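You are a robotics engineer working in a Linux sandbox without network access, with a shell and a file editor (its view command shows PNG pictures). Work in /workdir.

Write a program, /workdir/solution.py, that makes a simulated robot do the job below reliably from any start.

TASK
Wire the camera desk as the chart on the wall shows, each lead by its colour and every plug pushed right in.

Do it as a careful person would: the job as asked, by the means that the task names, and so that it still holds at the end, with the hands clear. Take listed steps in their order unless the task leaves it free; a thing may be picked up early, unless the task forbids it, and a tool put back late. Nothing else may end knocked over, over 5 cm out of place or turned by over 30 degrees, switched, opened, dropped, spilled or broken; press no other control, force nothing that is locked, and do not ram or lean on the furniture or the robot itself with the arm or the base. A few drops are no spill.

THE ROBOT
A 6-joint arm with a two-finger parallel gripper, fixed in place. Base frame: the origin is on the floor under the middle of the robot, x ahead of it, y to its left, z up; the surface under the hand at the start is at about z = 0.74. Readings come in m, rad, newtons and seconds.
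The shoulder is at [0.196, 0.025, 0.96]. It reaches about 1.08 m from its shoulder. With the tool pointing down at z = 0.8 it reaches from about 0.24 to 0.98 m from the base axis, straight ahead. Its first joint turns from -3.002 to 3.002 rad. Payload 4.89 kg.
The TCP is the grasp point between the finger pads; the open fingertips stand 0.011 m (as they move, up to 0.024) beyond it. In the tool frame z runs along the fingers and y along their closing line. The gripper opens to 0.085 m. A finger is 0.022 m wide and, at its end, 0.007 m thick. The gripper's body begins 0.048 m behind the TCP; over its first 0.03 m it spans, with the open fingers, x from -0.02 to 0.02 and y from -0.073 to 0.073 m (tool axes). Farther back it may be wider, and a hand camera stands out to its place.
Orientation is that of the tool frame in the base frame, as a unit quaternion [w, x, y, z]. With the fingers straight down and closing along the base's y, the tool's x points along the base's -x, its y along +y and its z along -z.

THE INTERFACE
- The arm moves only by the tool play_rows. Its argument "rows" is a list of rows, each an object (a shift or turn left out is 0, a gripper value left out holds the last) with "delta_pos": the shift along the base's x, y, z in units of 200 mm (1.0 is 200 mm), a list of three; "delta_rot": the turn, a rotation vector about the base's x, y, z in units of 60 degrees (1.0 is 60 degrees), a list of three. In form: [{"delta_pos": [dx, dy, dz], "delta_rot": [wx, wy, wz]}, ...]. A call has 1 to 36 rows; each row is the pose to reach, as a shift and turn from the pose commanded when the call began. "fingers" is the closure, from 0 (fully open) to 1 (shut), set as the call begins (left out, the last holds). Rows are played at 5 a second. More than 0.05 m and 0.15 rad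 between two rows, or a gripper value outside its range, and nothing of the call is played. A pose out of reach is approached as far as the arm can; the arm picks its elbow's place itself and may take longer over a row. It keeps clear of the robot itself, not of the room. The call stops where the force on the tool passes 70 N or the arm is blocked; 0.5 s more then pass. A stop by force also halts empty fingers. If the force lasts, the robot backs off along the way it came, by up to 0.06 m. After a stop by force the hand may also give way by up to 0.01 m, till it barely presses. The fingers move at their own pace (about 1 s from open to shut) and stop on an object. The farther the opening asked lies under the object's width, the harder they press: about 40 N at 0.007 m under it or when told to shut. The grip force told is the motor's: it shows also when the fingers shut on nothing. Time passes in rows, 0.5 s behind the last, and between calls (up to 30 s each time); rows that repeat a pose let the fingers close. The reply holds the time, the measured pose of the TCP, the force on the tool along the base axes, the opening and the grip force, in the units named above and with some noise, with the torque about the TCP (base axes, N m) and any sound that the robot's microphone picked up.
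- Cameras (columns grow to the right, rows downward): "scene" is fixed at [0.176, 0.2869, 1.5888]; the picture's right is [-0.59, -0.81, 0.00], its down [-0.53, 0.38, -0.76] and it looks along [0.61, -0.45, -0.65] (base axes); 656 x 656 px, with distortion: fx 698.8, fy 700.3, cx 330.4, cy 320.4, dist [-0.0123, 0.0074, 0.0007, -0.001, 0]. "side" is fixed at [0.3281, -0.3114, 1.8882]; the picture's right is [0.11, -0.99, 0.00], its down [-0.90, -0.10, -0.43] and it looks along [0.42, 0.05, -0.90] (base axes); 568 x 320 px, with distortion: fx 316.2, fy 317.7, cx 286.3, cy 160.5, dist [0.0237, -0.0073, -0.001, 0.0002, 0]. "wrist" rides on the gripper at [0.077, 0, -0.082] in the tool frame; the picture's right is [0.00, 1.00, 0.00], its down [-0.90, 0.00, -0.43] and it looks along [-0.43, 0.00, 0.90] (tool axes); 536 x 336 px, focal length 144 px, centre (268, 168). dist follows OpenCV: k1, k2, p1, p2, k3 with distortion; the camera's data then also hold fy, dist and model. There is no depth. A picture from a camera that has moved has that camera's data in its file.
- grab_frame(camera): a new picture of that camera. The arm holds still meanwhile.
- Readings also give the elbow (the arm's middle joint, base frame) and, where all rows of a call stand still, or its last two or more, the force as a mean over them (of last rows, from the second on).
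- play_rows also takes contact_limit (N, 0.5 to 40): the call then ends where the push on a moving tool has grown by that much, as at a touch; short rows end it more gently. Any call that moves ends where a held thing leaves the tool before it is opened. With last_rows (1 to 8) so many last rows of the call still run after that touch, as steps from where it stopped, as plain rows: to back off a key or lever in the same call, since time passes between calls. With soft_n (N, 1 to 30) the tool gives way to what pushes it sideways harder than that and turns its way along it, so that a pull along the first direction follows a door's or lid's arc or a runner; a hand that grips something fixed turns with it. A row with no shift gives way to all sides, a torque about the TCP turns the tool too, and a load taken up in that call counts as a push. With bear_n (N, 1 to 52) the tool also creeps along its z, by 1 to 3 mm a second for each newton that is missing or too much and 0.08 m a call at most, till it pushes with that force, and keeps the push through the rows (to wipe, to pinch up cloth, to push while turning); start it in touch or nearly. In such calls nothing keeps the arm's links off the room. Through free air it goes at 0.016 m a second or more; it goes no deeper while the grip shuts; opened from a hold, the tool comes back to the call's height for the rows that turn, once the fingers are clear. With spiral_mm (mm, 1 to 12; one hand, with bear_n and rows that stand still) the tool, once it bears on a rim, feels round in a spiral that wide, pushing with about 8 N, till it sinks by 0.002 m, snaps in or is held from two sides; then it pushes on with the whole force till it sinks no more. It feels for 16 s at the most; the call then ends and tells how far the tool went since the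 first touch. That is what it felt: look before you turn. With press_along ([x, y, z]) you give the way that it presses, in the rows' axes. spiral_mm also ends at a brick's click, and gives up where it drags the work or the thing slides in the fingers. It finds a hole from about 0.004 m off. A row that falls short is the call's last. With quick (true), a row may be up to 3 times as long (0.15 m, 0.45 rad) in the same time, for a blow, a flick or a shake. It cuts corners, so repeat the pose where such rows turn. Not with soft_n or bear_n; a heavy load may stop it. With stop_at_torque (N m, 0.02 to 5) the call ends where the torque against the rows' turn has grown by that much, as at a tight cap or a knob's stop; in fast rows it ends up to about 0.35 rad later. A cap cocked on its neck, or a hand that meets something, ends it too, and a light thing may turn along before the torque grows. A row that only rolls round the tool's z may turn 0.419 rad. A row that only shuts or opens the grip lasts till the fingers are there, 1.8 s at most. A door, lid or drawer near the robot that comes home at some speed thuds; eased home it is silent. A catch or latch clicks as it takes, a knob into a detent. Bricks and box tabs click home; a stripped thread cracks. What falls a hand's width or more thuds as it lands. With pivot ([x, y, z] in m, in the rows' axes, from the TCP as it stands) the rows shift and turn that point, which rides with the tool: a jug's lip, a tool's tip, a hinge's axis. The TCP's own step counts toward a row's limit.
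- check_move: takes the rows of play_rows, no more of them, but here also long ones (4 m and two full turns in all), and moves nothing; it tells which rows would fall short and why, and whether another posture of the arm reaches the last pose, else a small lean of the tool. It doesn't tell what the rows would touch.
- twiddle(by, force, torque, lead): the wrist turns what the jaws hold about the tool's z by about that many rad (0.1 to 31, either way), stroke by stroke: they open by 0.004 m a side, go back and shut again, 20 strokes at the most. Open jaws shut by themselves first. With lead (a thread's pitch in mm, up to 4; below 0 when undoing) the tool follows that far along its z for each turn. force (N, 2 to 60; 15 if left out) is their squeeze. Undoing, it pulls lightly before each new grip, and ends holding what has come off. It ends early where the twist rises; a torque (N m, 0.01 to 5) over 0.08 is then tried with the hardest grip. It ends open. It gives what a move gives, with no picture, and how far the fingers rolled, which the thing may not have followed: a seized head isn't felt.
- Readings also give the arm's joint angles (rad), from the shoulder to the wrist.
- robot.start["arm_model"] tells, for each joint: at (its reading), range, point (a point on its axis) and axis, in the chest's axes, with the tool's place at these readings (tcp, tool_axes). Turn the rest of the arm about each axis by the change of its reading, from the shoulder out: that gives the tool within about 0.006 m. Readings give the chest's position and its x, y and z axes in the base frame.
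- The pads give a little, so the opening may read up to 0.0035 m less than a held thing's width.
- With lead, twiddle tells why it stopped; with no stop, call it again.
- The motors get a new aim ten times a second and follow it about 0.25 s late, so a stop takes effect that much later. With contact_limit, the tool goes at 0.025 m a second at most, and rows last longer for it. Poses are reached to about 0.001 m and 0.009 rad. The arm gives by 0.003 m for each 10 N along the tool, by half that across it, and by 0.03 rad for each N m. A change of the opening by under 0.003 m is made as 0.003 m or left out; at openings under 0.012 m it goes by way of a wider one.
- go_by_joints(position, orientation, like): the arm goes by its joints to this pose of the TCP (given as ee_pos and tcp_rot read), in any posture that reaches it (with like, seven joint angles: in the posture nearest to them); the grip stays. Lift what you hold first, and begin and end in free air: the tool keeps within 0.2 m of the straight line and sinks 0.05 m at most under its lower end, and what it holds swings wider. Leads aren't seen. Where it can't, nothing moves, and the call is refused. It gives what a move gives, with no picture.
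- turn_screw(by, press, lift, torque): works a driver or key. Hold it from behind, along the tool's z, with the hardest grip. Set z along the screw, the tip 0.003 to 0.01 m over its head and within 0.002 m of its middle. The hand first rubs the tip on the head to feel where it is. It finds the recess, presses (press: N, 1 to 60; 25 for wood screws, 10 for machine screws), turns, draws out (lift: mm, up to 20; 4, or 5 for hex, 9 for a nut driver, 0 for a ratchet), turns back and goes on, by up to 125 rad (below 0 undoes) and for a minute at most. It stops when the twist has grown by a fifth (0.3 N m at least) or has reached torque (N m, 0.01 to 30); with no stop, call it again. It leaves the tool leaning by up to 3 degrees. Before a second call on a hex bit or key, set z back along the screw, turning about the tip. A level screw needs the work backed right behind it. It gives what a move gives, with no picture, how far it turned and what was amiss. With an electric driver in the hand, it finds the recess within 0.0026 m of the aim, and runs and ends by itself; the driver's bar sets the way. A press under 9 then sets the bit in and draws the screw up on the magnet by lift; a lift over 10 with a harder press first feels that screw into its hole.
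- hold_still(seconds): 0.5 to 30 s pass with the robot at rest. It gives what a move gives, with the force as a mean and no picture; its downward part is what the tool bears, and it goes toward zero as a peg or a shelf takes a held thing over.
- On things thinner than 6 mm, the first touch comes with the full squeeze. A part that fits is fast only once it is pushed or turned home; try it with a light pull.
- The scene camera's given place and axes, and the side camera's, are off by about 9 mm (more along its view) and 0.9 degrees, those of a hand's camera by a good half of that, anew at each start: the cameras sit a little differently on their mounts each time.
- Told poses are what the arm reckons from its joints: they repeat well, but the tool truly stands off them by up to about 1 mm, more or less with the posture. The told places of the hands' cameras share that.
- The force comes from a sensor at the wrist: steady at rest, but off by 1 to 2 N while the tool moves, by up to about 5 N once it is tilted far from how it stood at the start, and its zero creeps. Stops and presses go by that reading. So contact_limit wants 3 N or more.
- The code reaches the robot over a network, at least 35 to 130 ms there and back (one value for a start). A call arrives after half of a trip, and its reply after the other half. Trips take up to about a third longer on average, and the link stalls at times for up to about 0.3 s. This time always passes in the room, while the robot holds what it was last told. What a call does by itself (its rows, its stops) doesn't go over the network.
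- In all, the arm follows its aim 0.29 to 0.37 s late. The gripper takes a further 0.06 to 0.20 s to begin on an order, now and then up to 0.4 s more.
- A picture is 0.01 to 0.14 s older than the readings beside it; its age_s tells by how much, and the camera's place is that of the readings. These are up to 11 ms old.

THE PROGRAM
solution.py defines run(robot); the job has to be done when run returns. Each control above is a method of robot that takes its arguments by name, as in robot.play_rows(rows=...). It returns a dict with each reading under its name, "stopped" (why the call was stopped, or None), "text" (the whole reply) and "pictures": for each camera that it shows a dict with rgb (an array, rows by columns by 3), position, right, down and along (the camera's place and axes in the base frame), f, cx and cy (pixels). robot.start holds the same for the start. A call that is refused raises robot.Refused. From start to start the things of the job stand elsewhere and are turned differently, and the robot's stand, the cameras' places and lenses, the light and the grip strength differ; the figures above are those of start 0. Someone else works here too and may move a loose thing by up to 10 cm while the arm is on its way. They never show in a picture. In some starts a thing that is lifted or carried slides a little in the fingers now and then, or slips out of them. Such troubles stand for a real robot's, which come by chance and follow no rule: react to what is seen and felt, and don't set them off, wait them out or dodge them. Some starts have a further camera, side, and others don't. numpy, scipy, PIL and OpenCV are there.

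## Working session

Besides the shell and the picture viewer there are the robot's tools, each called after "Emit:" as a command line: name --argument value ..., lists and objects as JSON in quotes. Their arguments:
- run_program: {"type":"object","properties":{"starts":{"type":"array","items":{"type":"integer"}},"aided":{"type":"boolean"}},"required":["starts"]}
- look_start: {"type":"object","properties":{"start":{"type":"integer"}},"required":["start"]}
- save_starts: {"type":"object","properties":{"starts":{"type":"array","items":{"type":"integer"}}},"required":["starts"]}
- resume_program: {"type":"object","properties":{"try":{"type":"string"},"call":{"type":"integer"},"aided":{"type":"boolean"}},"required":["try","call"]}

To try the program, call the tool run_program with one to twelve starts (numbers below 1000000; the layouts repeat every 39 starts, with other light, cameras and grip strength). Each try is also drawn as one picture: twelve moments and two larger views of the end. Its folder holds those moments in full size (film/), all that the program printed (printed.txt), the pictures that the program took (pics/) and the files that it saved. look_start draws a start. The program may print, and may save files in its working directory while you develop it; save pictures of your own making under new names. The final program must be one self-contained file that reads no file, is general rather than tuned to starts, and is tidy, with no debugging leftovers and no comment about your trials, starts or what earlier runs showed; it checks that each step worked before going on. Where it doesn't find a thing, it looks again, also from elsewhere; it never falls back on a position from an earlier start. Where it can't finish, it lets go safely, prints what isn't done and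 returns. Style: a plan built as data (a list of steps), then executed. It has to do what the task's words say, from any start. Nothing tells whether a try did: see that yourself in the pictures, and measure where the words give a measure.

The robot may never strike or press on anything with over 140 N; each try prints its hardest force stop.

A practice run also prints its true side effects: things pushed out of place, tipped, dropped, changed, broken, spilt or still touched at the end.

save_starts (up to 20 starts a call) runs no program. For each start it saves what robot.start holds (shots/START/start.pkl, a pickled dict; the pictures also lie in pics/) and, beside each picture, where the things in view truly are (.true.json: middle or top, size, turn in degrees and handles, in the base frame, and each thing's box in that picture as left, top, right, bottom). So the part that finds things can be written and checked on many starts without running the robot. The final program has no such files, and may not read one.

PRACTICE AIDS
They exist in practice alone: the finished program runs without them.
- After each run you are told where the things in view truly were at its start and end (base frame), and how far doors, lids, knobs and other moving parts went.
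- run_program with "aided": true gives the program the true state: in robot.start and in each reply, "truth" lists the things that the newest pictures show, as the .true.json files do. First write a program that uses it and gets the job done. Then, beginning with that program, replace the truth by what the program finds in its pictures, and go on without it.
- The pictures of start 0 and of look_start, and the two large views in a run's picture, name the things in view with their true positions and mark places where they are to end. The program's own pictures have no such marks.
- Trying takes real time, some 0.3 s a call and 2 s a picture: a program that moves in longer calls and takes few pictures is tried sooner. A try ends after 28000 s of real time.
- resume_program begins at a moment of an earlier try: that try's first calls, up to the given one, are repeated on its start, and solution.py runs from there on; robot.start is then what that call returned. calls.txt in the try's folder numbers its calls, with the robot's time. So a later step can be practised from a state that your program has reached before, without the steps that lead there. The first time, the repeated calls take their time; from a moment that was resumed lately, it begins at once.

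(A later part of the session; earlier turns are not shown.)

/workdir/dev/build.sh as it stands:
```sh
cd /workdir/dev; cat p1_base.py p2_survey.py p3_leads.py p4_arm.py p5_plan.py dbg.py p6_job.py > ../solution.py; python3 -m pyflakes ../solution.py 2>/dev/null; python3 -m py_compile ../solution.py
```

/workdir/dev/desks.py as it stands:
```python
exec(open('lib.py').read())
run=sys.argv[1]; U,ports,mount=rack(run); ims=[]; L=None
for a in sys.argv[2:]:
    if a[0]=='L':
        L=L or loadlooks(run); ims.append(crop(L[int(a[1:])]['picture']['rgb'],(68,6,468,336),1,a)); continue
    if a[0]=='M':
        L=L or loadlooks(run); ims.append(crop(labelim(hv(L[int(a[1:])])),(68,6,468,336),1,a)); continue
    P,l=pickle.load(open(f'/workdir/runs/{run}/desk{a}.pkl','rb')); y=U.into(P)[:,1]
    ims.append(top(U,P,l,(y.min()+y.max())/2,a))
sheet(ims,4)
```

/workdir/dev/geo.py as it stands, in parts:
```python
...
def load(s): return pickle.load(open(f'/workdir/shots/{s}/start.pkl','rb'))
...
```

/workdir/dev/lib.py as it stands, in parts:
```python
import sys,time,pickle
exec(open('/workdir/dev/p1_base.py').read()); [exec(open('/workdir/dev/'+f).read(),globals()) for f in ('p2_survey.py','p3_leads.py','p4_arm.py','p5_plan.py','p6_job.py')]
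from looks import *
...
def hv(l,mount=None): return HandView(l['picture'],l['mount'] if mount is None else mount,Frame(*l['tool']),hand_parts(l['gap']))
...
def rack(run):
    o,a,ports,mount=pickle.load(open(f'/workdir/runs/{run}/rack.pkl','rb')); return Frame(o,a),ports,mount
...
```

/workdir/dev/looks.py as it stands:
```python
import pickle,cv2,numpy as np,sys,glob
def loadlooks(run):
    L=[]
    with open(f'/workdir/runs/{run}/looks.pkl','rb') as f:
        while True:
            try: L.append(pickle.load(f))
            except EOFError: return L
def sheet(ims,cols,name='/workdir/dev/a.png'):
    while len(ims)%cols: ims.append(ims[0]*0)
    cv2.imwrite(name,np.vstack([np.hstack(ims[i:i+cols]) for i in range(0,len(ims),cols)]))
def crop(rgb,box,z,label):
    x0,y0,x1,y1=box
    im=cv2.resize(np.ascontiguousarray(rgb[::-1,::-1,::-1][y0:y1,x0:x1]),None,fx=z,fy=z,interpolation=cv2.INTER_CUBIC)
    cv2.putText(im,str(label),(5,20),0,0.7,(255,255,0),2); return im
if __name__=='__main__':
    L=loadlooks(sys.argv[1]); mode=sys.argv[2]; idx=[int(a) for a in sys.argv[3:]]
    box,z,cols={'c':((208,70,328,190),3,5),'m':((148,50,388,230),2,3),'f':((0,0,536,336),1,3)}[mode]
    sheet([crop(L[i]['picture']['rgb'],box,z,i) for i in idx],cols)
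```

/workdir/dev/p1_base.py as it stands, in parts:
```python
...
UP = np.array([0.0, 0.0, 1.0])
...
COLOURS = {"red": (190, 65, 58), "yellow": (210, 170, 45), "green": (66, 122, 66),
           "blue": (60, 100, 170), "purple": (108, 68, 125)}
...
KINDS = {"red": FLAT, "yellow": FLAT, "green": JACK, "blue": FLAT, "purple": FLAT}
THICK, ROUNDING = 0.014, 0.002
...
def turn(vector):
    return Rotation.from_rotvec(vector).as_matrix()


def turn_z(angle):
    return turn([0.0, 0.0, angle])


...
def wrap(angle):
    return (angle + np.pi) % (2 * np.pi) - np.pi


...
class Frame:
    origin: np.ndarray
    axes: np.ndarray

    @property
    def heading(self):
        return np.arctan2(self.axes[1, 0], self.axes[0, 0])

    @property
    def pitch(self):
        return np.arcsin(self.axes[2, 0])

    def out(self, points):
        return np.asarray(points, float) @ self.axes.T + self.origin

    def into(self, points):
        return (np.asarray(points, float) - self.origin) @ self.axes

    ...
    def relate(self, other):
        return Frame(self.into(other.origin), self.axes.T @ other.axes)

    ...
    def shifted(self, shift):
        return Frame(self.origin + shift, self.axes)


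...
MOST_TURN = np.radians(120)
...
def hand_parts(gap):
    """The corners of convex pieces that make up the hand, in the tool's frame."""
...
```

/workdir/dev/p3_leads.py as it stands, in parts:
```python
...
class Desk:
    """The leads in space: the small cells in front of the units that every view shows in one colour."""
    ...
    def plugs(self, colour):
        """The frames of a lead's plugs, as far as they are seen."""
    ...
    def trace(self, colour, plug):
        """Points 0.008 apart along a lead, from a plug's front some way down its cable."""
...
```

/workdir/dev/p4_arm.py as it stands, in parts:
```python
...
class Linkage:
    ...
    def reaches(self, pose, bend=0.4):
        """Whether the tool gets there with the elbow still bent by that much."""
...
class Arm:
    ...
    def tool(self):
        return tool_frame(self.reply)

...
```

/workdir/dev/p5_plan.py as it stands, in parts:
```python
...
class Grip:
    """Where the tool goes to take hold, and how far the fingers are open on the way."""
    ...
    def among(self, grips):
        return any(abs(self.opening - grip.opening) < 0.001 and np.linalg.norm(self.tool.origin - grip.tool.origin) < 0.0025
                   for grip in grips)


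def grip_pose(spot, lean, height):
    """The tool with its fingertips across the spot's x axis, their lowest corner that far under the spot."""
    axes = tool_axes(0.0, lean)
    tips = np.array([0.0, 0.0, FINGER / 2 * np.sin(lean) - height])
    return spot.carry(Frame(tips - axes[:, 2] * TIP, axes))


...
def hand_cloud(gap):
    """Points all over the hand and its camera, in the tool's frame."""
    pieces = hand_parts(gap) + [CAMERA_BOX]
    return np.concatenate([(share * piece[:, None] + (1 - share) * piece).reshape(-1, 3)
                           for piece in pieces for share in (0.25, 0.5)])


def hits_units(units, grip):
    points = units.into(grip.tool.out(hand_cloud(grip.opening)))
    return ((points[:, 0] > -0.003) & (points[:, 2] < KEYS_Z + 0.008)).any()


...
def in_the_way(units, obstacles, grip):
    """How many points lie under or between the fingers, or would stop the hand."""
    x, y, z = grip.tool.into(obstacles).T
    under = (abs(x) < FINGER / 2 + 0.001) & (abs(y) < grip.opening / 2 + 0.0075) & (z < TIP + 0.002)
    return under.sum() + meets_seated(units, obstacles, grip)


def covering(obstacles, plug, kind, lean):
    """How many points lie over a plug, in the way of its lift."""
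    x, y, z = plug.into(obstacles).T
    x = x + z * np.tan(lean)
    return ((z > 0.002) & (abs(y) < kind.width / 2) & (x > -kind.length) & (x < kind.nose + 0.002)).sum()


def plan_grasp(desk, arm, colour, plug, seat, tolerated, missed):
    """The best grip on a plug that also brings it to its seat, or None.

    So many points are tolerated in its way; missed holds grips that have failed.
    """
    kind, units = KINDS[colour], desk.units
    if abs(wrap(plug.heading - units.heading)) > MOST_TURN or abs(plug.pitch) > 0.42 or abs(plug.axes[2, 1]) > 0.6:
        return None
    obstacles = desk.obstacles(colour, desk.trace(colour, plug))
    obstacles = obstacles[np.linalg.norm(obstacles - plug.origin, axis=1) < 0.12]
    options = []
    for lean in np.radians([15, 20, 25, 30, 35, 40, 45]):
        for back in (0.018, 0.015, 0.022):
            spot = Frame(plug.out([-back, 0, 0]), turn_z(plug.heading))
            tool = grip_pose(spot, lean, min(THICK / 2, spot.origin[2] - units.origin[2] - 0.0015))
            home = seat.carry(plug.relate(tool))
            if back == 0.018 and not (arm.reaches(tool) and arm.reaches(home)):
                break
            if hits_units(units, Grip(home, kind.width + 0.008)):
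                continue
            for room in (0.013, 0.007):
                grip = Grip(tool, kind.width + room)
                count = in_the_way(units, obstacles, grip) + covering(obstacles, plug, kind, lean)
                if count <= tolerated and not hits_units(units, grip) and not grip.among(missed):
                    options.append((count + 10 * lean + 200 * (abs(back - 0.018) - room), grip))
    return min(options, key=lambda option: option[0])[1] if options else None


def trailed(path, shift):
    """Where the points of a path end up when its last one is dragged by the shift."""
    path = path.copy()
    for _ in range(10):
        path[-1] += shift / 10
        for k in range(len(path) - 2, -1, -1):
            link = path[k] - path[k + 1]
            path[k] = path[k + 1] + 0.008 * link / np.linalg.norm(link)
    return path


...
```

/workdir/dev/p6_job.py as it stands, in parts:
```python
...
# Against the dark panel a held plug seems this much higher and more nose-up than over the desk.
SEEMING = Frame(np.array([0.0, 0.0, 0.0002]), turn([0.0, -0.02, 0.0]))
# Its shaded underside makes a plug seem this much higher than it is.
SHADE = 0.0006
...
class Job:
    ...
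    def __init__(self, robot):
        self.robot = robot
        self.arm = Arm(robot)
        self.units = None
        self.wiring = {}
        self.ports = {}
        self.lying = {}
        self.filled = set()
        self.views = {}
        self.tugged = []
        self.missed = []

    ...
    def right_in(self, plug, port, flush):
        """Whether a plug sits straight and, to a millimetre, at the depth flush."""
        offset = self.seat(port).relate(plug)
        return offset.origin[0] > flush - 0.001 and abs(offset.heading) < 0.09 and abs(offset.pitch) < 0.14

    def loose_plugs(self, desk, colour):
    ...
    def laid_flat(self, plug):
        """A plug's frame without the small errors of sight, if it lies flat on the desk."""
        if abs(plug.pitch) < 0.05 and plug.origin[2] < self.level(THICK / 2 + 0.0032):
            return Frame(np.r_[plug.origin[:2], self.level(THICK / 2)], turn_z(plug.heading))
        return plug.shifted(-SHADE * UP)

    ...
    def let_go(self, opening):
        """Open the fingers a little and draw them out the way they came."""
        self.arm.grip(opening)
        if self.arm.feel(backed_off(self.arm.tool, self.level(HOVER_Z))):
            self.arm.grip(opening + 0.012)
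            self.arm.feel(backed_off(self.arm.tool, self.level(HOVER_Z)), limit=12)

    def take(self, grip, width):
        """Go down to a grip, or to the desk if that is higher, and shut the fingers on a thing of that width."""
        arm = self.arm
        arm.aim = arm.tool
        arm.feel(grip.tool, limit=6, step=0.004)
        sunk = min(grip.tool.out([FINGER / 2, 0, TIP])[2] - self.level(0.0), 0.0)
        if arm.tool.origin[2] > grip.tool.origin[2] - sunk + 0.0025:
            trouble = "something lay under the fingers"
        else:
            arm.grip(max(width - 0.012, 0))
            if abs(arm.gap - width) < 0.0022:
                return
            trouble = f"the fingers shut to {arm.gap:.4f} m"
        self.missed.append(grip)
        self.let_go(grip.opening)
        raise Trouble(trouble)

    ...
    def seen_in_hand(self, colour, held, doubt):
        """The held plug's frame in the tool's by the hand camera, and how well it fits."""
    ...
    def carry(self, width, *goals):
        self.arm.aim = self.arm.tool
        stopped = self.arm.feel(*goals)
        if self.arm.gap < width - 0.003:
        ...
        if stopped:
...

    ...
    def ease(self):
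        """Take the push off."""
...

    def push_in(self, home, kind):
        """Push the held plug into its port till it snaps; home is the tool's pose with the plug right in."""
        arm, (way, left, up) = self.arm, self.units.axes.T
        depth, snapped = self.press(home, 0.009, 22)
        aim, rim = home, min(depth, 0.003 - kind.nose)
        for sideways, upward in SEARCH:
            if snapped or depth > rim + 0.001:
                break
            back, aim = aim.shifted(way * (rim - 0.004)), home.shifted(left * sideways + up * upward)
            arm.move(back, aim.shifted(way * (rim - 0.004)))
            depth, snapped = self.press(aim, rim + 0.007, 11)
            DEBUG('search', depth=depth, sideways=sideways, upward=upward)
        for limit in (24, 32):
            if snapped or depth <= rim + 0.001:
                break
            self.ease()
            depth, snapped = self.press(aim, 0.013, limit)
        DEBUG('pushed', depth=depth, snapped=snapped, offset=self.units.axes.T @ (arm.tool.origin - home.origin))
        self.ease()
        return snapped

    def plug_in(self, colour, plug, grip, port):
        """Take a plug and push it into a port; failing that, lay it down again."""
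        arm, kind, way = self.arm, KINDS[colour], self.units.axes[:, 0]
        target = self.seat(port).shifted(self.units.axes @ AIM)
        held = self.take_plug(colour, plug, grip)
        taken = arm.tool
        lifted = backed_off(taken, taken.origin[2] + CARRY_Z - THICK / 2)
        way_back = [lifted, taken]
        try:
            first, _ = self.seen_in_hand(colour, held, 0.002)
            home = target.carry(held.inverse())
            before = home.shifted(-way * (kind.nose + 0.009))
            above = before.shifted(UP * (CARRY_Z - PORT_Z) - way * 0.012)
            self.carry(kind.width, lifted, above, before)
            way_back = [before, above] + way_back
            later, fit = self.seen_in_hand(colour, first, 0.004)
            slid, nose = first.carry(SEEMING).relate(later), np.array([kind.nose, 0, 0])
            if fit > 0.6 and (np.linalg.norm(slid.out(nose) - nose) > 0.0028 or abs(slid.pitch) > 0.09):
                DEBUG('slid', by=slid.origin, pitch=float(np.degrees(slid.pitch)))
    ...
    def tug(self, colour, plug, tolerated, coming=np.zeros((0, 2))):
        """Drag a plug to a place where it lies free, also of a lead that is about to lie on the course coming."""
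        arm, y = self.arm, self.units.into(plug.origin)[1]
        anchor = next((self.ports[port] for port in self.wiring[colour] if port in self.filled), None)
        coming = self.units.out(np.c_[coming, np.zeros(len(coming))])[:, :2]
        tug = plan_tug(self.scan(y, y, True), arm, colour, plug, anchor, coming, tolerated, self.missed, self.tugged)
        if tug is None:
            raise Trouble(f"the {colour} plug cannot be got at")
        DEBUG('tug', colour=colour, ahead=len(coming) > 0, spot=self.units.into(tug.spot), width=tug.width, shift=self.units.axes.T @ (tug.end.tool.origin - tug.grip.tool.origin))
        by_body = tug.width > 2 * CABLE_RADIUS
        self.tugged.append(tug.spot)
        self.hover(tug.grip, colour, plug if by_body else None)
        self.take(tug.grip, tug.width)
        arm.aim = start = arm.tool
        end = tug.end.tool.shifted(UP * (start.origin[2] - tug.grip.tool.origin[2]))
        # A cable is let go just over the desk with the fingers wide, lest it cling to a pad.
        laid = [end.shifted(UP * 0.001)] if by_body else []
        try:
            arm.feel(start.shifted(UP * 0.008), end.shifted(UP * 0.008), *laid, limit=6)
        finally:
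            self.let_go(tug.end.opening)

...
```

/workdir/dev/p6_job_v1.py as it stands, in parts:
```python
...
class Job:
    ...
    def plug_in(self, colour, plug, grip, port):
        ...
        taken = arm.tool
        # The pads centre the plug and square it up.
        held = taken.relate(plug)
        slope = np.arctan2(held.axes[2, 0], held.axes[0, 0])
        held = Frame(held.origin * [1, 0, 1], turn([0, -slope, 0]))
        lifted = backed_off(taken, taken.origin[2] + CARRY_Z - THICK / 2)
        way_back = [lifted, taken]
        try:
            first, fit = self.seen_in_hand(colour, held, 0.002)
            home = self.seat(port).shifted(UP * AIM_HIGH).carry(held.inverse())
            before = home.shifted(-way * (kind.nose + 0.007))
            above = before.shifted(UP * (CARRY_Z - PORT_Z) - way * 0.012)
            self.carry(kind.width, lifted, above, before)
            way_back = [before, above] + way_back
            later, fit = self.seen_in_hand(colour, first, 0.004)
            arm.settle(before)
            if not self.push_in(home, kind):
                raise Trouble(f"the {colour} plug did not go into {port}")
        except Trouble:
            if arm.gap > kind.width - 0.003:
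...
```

```bash
cd /workdir/dev; cat > t26.py <<'EOF'
exec(open('lib.py').read())
run='012_start49'; U,ports,mount=rack(run); L=loadlooks(run)
for last in (164,172,180,220):
    views=[hv(l) for l in L[last-6:last+1]]
    d=Desk(views,U,-0.3,0.3)
    for p in d.plugs('yellow'): print(last,U.into(p.origin)*1000,np.degrees([p.heading-U.heading,p.pitch,np.arcsin(p.axes[2,1])]).round(1))
print([t for t in L[165]['truth'] if t['name']=='yellow plug'])
sheet([crop(L[i]['picture']['rgb'],(188,50,348,210),3,i) for i in (165,221,222)],3)
EOF
python3 t26.py
```

```text
164 [  -0.5377 -189.4451   40.3796] [-1.2  0.4  0.4]
164 [-87.3178  94.6934  10.3994] [ 67.  -15.  -19.5]
172 [  -0.5199 -189.429    40.5471] [-0.3  0.8  0.8]
172 [-87.7133  95.0091  10.7763] [ 67.8 -12.9 -19.7]
180 [  -0.3638 -189.7331   40.3751] [-1.6  0.1  0.6]
180 [-87.6403  94.909   10.2481] [ 68.1 -11.6 -16.8]
220 [  -0.4318 -189.4365   40.3759] [-0.8  0.5  0.9]
220 [-88.4577  94.112   10.2138] [ 66.7 -11.3 -17.5]
[{'name': 'yellow plug', 'centre': [0.749, -0.04, 0.754], 'size': [0.021, 0.014, 0.051], 'yaw': -18.0, 'tilt': 75, 'foot_top_z': [0.738, 0.771]}, {'name': 'yellow plug', 'centre': [0.825, -0.31, 0.78], 'size': [0.021, 0.014, 0.051], 'yaw': -91.0, 'tilt': 90, 'foot_top_z': [0.773, 0.787]}]
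```

View /workdir/dev/a.png

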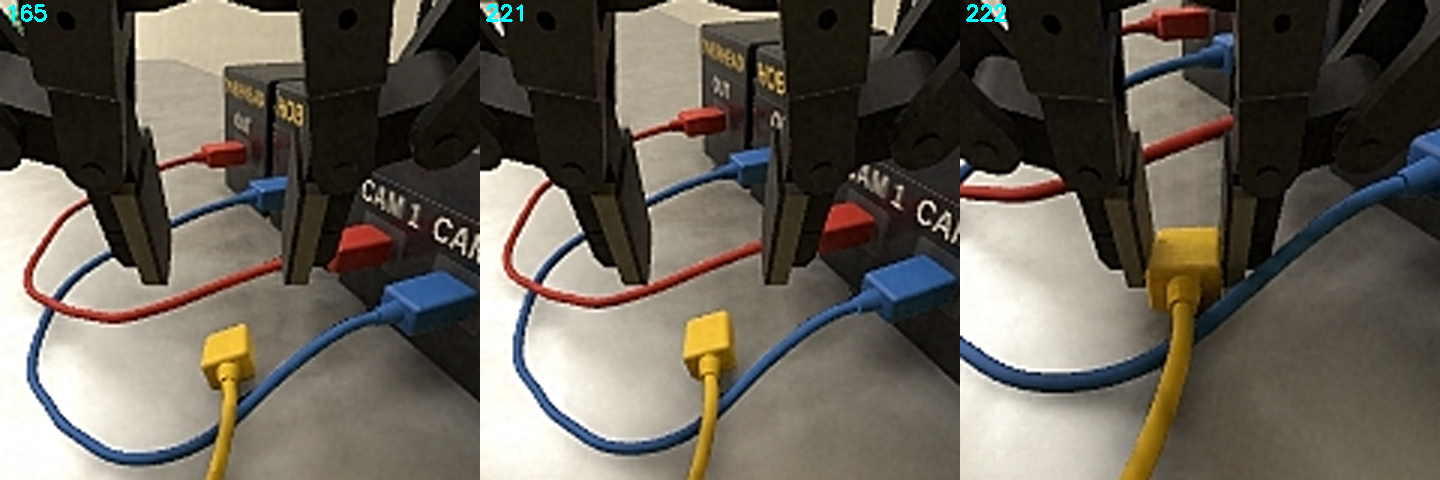

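```bash
cd /workdir/dev; for r in 012_start51 012_start55; do grep -B7 "something lay" ../runs/$r/debug.txt | grep -E "tug|GRASP|con=6|look|desk" | cut -c1-170; done; grep -n -B12 "tug colour=purple" ../runs/012_start51/debug.txt | grep -E "desk|tug" | cut -c1-120
```

```text
    look 121
  desk 24 10 views, look 121
  tug colour=purple ahead=False spot=[-113.6 -227.9    8.3] width=0.005 shift=[-126.6  -29.6    0. ]
    t471.5 at [-113.7 -228.2   28.3] err [-0.1 -0.3  5.9] [ 2. -5.  5.] F [0.2, -0.2, 1.8] gap 0.0177 con=6.00 ['stopped in row 20: TOUCH']
    look 134
  desk 27 10 views, look 134
  tug colour=purple ahead=False spot=[-114.1 -229.     9. ] width=0.005 shift=[-125.2  -35.     0. ]
    t512.8 at [-114.3 -228.9   28.6] err [-0.2  0.   5.5] [ 3. -8. -0.] F [-0.1, 0.8, 0.8] gap 0.0125 con=6.00 ['stopped in row 19: TOUCH']
GRASP purple switcher RECORD [-201.1 -319.5    7.3] h -75 p -3.7 err [-0.6 -0.5  1.3] tilt 85 BLOCKED
  desk 33 10 views, look 163
  tug colour=purple ahead=False spot=[-219.9 -250.4   10.9] width=0.005 shift=[-93.1  36.5   0. ]
    t611.0 at [-220.7 -242.    30.3] err [0.4 0.3 2.9] [-2.  3. -2.] F [0.1, 0.5, 1.0] gap 0.0116 con=6.00 ['stopped in row 19: TOUCH']
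GRASP green switcher MIC [-199.4  -99.1    7. ] h 78 p -2.9 err [-0.1 -0.3  0.9] tilt 88 lean 45 open 0.021
    look 200
    t761.3 at [-206.8 -134.6   28.9] err [-0.1 -1.6  2.8] [0. 1. 4.] F [0.8, -0.5, 2.3] gap 0.0208 con=6.00 ['stopped in row 26: TOUCH']
GRASP green switcher MIC [-191.3  -88.8    7. ] h 73 p 0.0 err [ 0.5 -0.7  0.7] tilt 90 lean 15 open 0.021
    look 226
    t847.3 at [-199.1 -112.8   29.8] err [-0.6 -1.   2.5] [-2.  2. -4.] F [0.4, -0.1, 1.1] gap 0.0212 con=6.00 ['stopped in row 19: TOUCH']
398-  desk 21 10 views, look 108
399:  tug colour=purple ahead=False spot=[-204.1 -209.3    3.2] width=0.005 shift=[-16.  -73.3   0. ]
441-  desk 24 10 views, look 121
442:  tug colour=purple ahead=False spot=[-113.6 -227.9    8.3] width=0.005 shift=[-126.6  -29.6    0. ]
483-  desk 27 10 views, look 134
484:  tug colour=purple ahead=False spot=[-114.1 -229.     9. ] width=0.005 shift=[-125.2  -35.     0. ]
525-  desk 30 10 views, look 147
526:  tug colour=purple ahead=False spot=[-113.4 -228.3    7.8] width=0.005 shift=[-126.7  -29.     0. ]
568-  desk 32 16 views, look 163
574-  desk 33 10 views, look 163
575:  tug colour=purple ahead=False spot=[-219.9 -250.4   10.9] width=0.005 shift=[-93.1  36.5   0. ]
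616-  desk 35 16 views, look 179
622-  desk 36 10 views, look 179
623:  tug colour=purple ahead=False spot=[-216.  -267.    11.8] width=0.005 shift=[-72.1  20.6   0. ]
```

```bash
cd /workdir/dev; python3 desks.py 012_start51 21 24 32 35; cp a.png b.png; python3 desks.py 012_start55 L200 L226 ; python3 -c "
import cv2,numpy as np
a=cv2.imread('a.png');b=cv2.imread('b.png');cv2.imwrite('a.png',np.vstack([b,a]))"
```

```text
(no output)
```

View /workdir/dev/a.png

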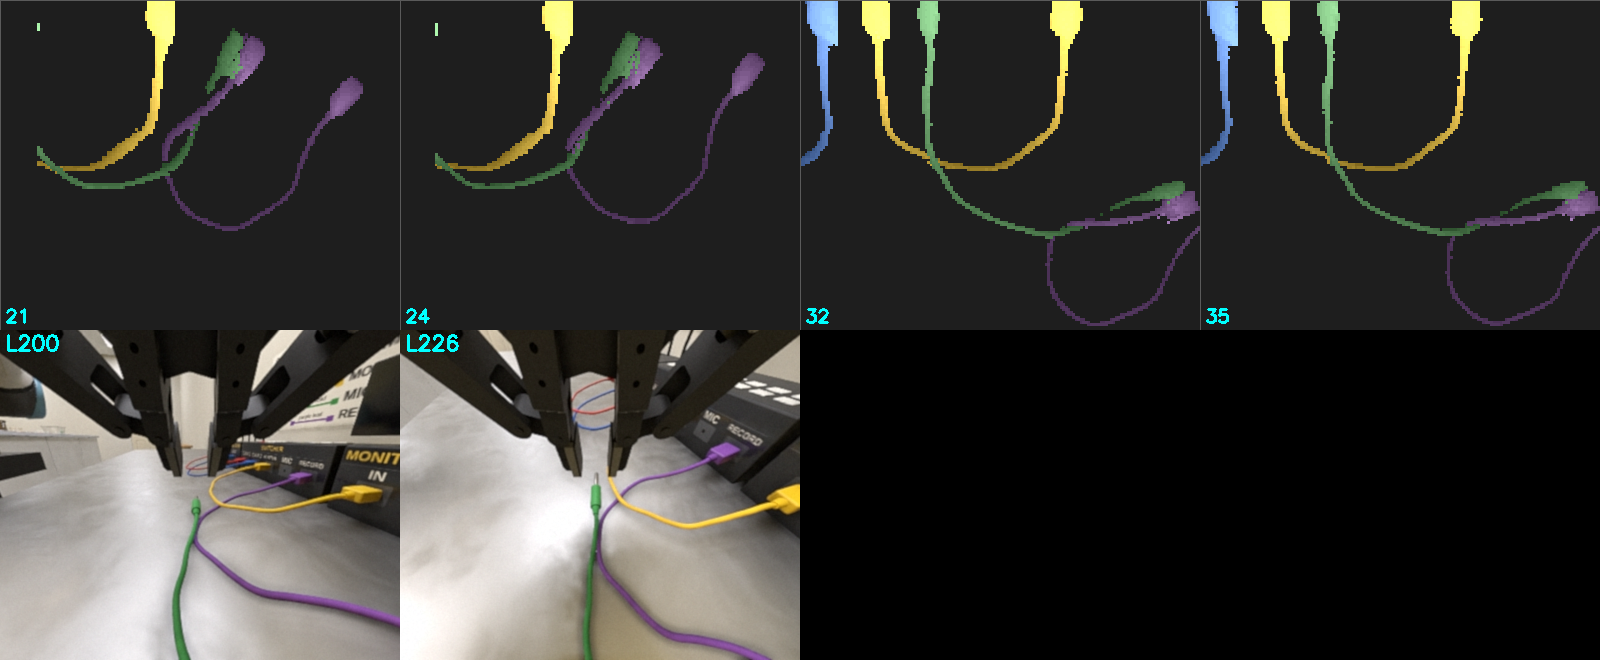

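```bash
cd /workdir/dev; python3 - <<'EOF'
def rep(a,b,n=1):
    global s
    assert s.count(a)==n,(a,s.count(a))
    s=s.replace(a,b)
s=open('p1_base.py').read()
rep('''    def out(self, points):''','''    @property
    def roll(self):
        return np.arctan2(self.axes[2, 1], self.axes[2, 2])

    def out(self, points):''')
open('p1_base.py','w').write(s)

s=open('p5_plan.py').read()
a=s.index("    kind, units = KINDS[colour], desk.units\n    if abs(wrap(plug.heading"); b=s.index("def trailed")
s=s[:a]+'''    kind, units = KINDS[colour], desk.units
    if abs(wrap(plug.heading - units.heading)) > MOST_TURN or abs(plug.pitch) > 0.42 or abs(plug.roll) > 0.55:
        return None
    obstacles = desk.obstacles(colour, desk.trace(colour, plug))
    obstacles = obstacles[np.linalg.norm(obstacles - plug.origin, axis=1) < 0.12]
    # The fingers roll with a plug that lies tipped, as they would not square it up.
    roll = np.clip(plug.roll, -0.35, 0.35) if abs(plug.roll) > 0.08 else 0.0
    options = []
    for lean in np.radians([15, 20, 25, 30, 35, 40, 45]):
        for back, room in product((0.018, 0.015, 0.022), (0.013, 0.007)):
            spot = Frame(plug.out([-back, 0, 0]), turn_z(plug.heading) @ turn([roll, 0, 0]))
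            floor = units.origin[2] + 0.0015 + ((kind.width + room) / 2 + 0.006) * abs(np.sin(roll))
            grip = Grip(grip_pose(spot, lean, min(THICK / 2, spot.origin[2] - floor)), kind.width + room)
            home = Grip(seat.carry(plug.relate(grip.tool)), grip.opening)
            count = in_the_way(units, obstacles, grip) + covering(obstacles, plug, kind, lean)
            if count <= tolerated and not (hits_units(units, grip) or hits_units(units, home) or grip.among(missed)):
                options.append((count + 10 * lean + 200 * (abs(back - 0.018) - room), grip, home))
    options.sort(key=lambda option: option[0])
    return next((grip for _, grip, home in options if arm.reaches(grip.tool) and arm.reaches(home.tool)), None)


'''+s[b:]
open('p5_plan.py','w').write(s)

s=open('p6_job.py').read()
rep("SEEMING = Frame(np.array([0.0, 0.0, 0.0002]), turn([0.0, -0.02, 0.0]))","SEEMING = Frame(np.array([0.0004, 0.0, 0.0002]), turn([0.0, -0.03, 0.0]))")
rep("if abs(plug.pitch) < 0.05 and plug.origin[2]","if abs(plug.pitch) < 0.05 and abs(plug.roll) < 0.1 and plug.origin[2]")
rep('''        """Whether a plug sits straight and, to a millimetre, at the depth flush."""
        offset = self.seat(port).relate(plug)
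        return offset.origin[0] > flush - 0.001 and abs(offset.heading) < 0.09 and abs(offset.pitch) < 0.14
''','''        """Whether a plug sits straight and at the depth flush; one that was pressed home again has more slack."""
        offset = self.seat(port).relate(plug)
        slack = 1.5 if port in self.reseated else 1.0
        return max((flush - offset.origin[0]) / 0.001, abs(offset.heading) / 0.075, abs(offset.pitch - 0.01) / 0.055) < slack
''')
rep("        self.filled = set()\n","        self.filled = set()\n        self.reseated = set()\n")
rep('''            self.ease()
        finally:
            self.let_go(kind.width + 0.008)

    def tug''','''            self.ease()
            self.reseated.add(port)
        finally:
            self.let_go(kind.width + 0.008)

    def tug''')
rep("def take(self, grip, width):","def take(self, grip, width, slack=0.0022):")
rep("if abs(arm.gap - width) < 0.0022:","if -0.0022 < arm.gap - width < slack:")
rep("self.take(tug.grip, tug.width)","self.take(tug.grip, tug.width, 0.0038 if by_body else 0.0022)")
rep('''            first, _ = self.seen_in_hand(colour, held, 0.002)
''','''            first, fit = self.seen_in_hand(colour, held, 0.002)
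            if fit > 0.6 and np.linalg.norm(first.origin - held.origin) > 0.004:
                held = first
''')
open('p6_job.py','w').write(s)
EOF
bash build.sh; cat > t27.py <<'EOF'
exec(open('lib.py').read())
import glob
class A: reaches=staticmethod(lambda *a:True)
run='012_start49'; U,ports,mount=rack(run); L=loadlooks(run)
views=[hv(l) for l in L[158:165]]
d=Desk(views,U,-0.3,0.3); p=d.plugs('yellow')[1]; p=p.shifted(-SHADE*UP)
seat=Frame(ports['switcher MONITOR'],U.axes)
t=time.time(); g=plan_grasp(d,A,'yellow',p,seat,3,[]); print(time.time()-t)
h=g.tool.relate(p); print(np.degrees([p.pitch,p.roll]),g.opening,h.origin,h.axes, U.into(g.tool.out(hand_cloud(g.opening)))[:,2].min(), U.into(g.tool.out(np.concatenate(hand_parts(g.opening))))[:,2].min())
# roll noise of plugs lying flat
hand,seated,loose=pickle.load(open('cases.pkl','rb'))
for run,U,ports,ls in loose:
    U=Frame(*U); d=Desk([hv(l) for l in ls],U,-0.57,0.52)
    print(run,np.degrees([q.roll for c in COLOURS if c!='green' for q in d.plugs(c)]).round(1))
EOF
python3 t27.py
```

```text
0.05568742752075195
[-14.9931 -20.1781] 0.034 [-0.0141  0.0016  0.0346] [[-0.7728  0.0771 -0.63  ]
 [ 0.0887  0.996   0.0131]
 [ 0.6285 -0.0457 -0.7765]] 0.0014644472524686367 0.0014644472524686367
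010_start2 [-0.4 -1.7  0.1 -0.  -0.1 -0.2  1.2  0.5]
010_start3 [-1.8 -1.4  1.3  0.2  1.7  0.9 -0.8 -0.5]
011_start1 [-1.2 -0.5 -0.8 -0.4  1.3  1.   0.2  1.1]
011_start14 [-0.3 -0.6  0.   0.3 -0.  -1.4 -0.3 -1. ]
011_start26 [-1.9 -2.1 -0.6 -3.7 -1.   0.6 -0.2  1.2]
011_start35 [-1.  -1.  -0.2  0.6 -0.5 -0.3  0.9  0. ]
011_start4 [-2.2 -3.  -1.1 -0.4 -0.4 -0.7  0.1  0.1]
011_start6 [-0.6 -1.5 -1.3 -1.5  1.1 -0.5  1.3  1.3]
```

```bash
cd /workdir/dev; python3 - <<'EOF'
def rep(a,b,n=1):
    global s
    assert s.count(a)==n,(a,s.count(a))
    s=s.replace(a,b)
s=open('p1_base.py').read()
rep("np.arctan2(self.axes[2, 1], self.axes[2, 2])","np.arcsin(self.axes[2, 1])")
open('p1_base.py','w').write(s)
s=open('p5_plan.py').read()
rep('''else 0.0
    options = []
    for lean in np.radians([15''','''else 0.0
    axes = turn_z(np.arctan2(-plug.axes[0, 1], plug.axes[1, 1])) @ turn([roll, 0, 0])
    options = []
    for lean in np.radians([15''')
rep("turn_z(plug.heading) @ turn([roll, 0, 0]))","axes)")
open('p5_plan.py','w').write(s)
EOF
bash build.sh; python3 t27.py | head -4
```

```text
0.04960131645202637
[-14.9931 -19.4629] 0.034 [-0.0139 -0.      0.0349] [[-0.7556 -0.     -0.6551]
 [-0.      1.      0.    ]
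 [ 0.6551  0.     -0.7556]] 0.0014692334936206029 0.0014692334936206029
```

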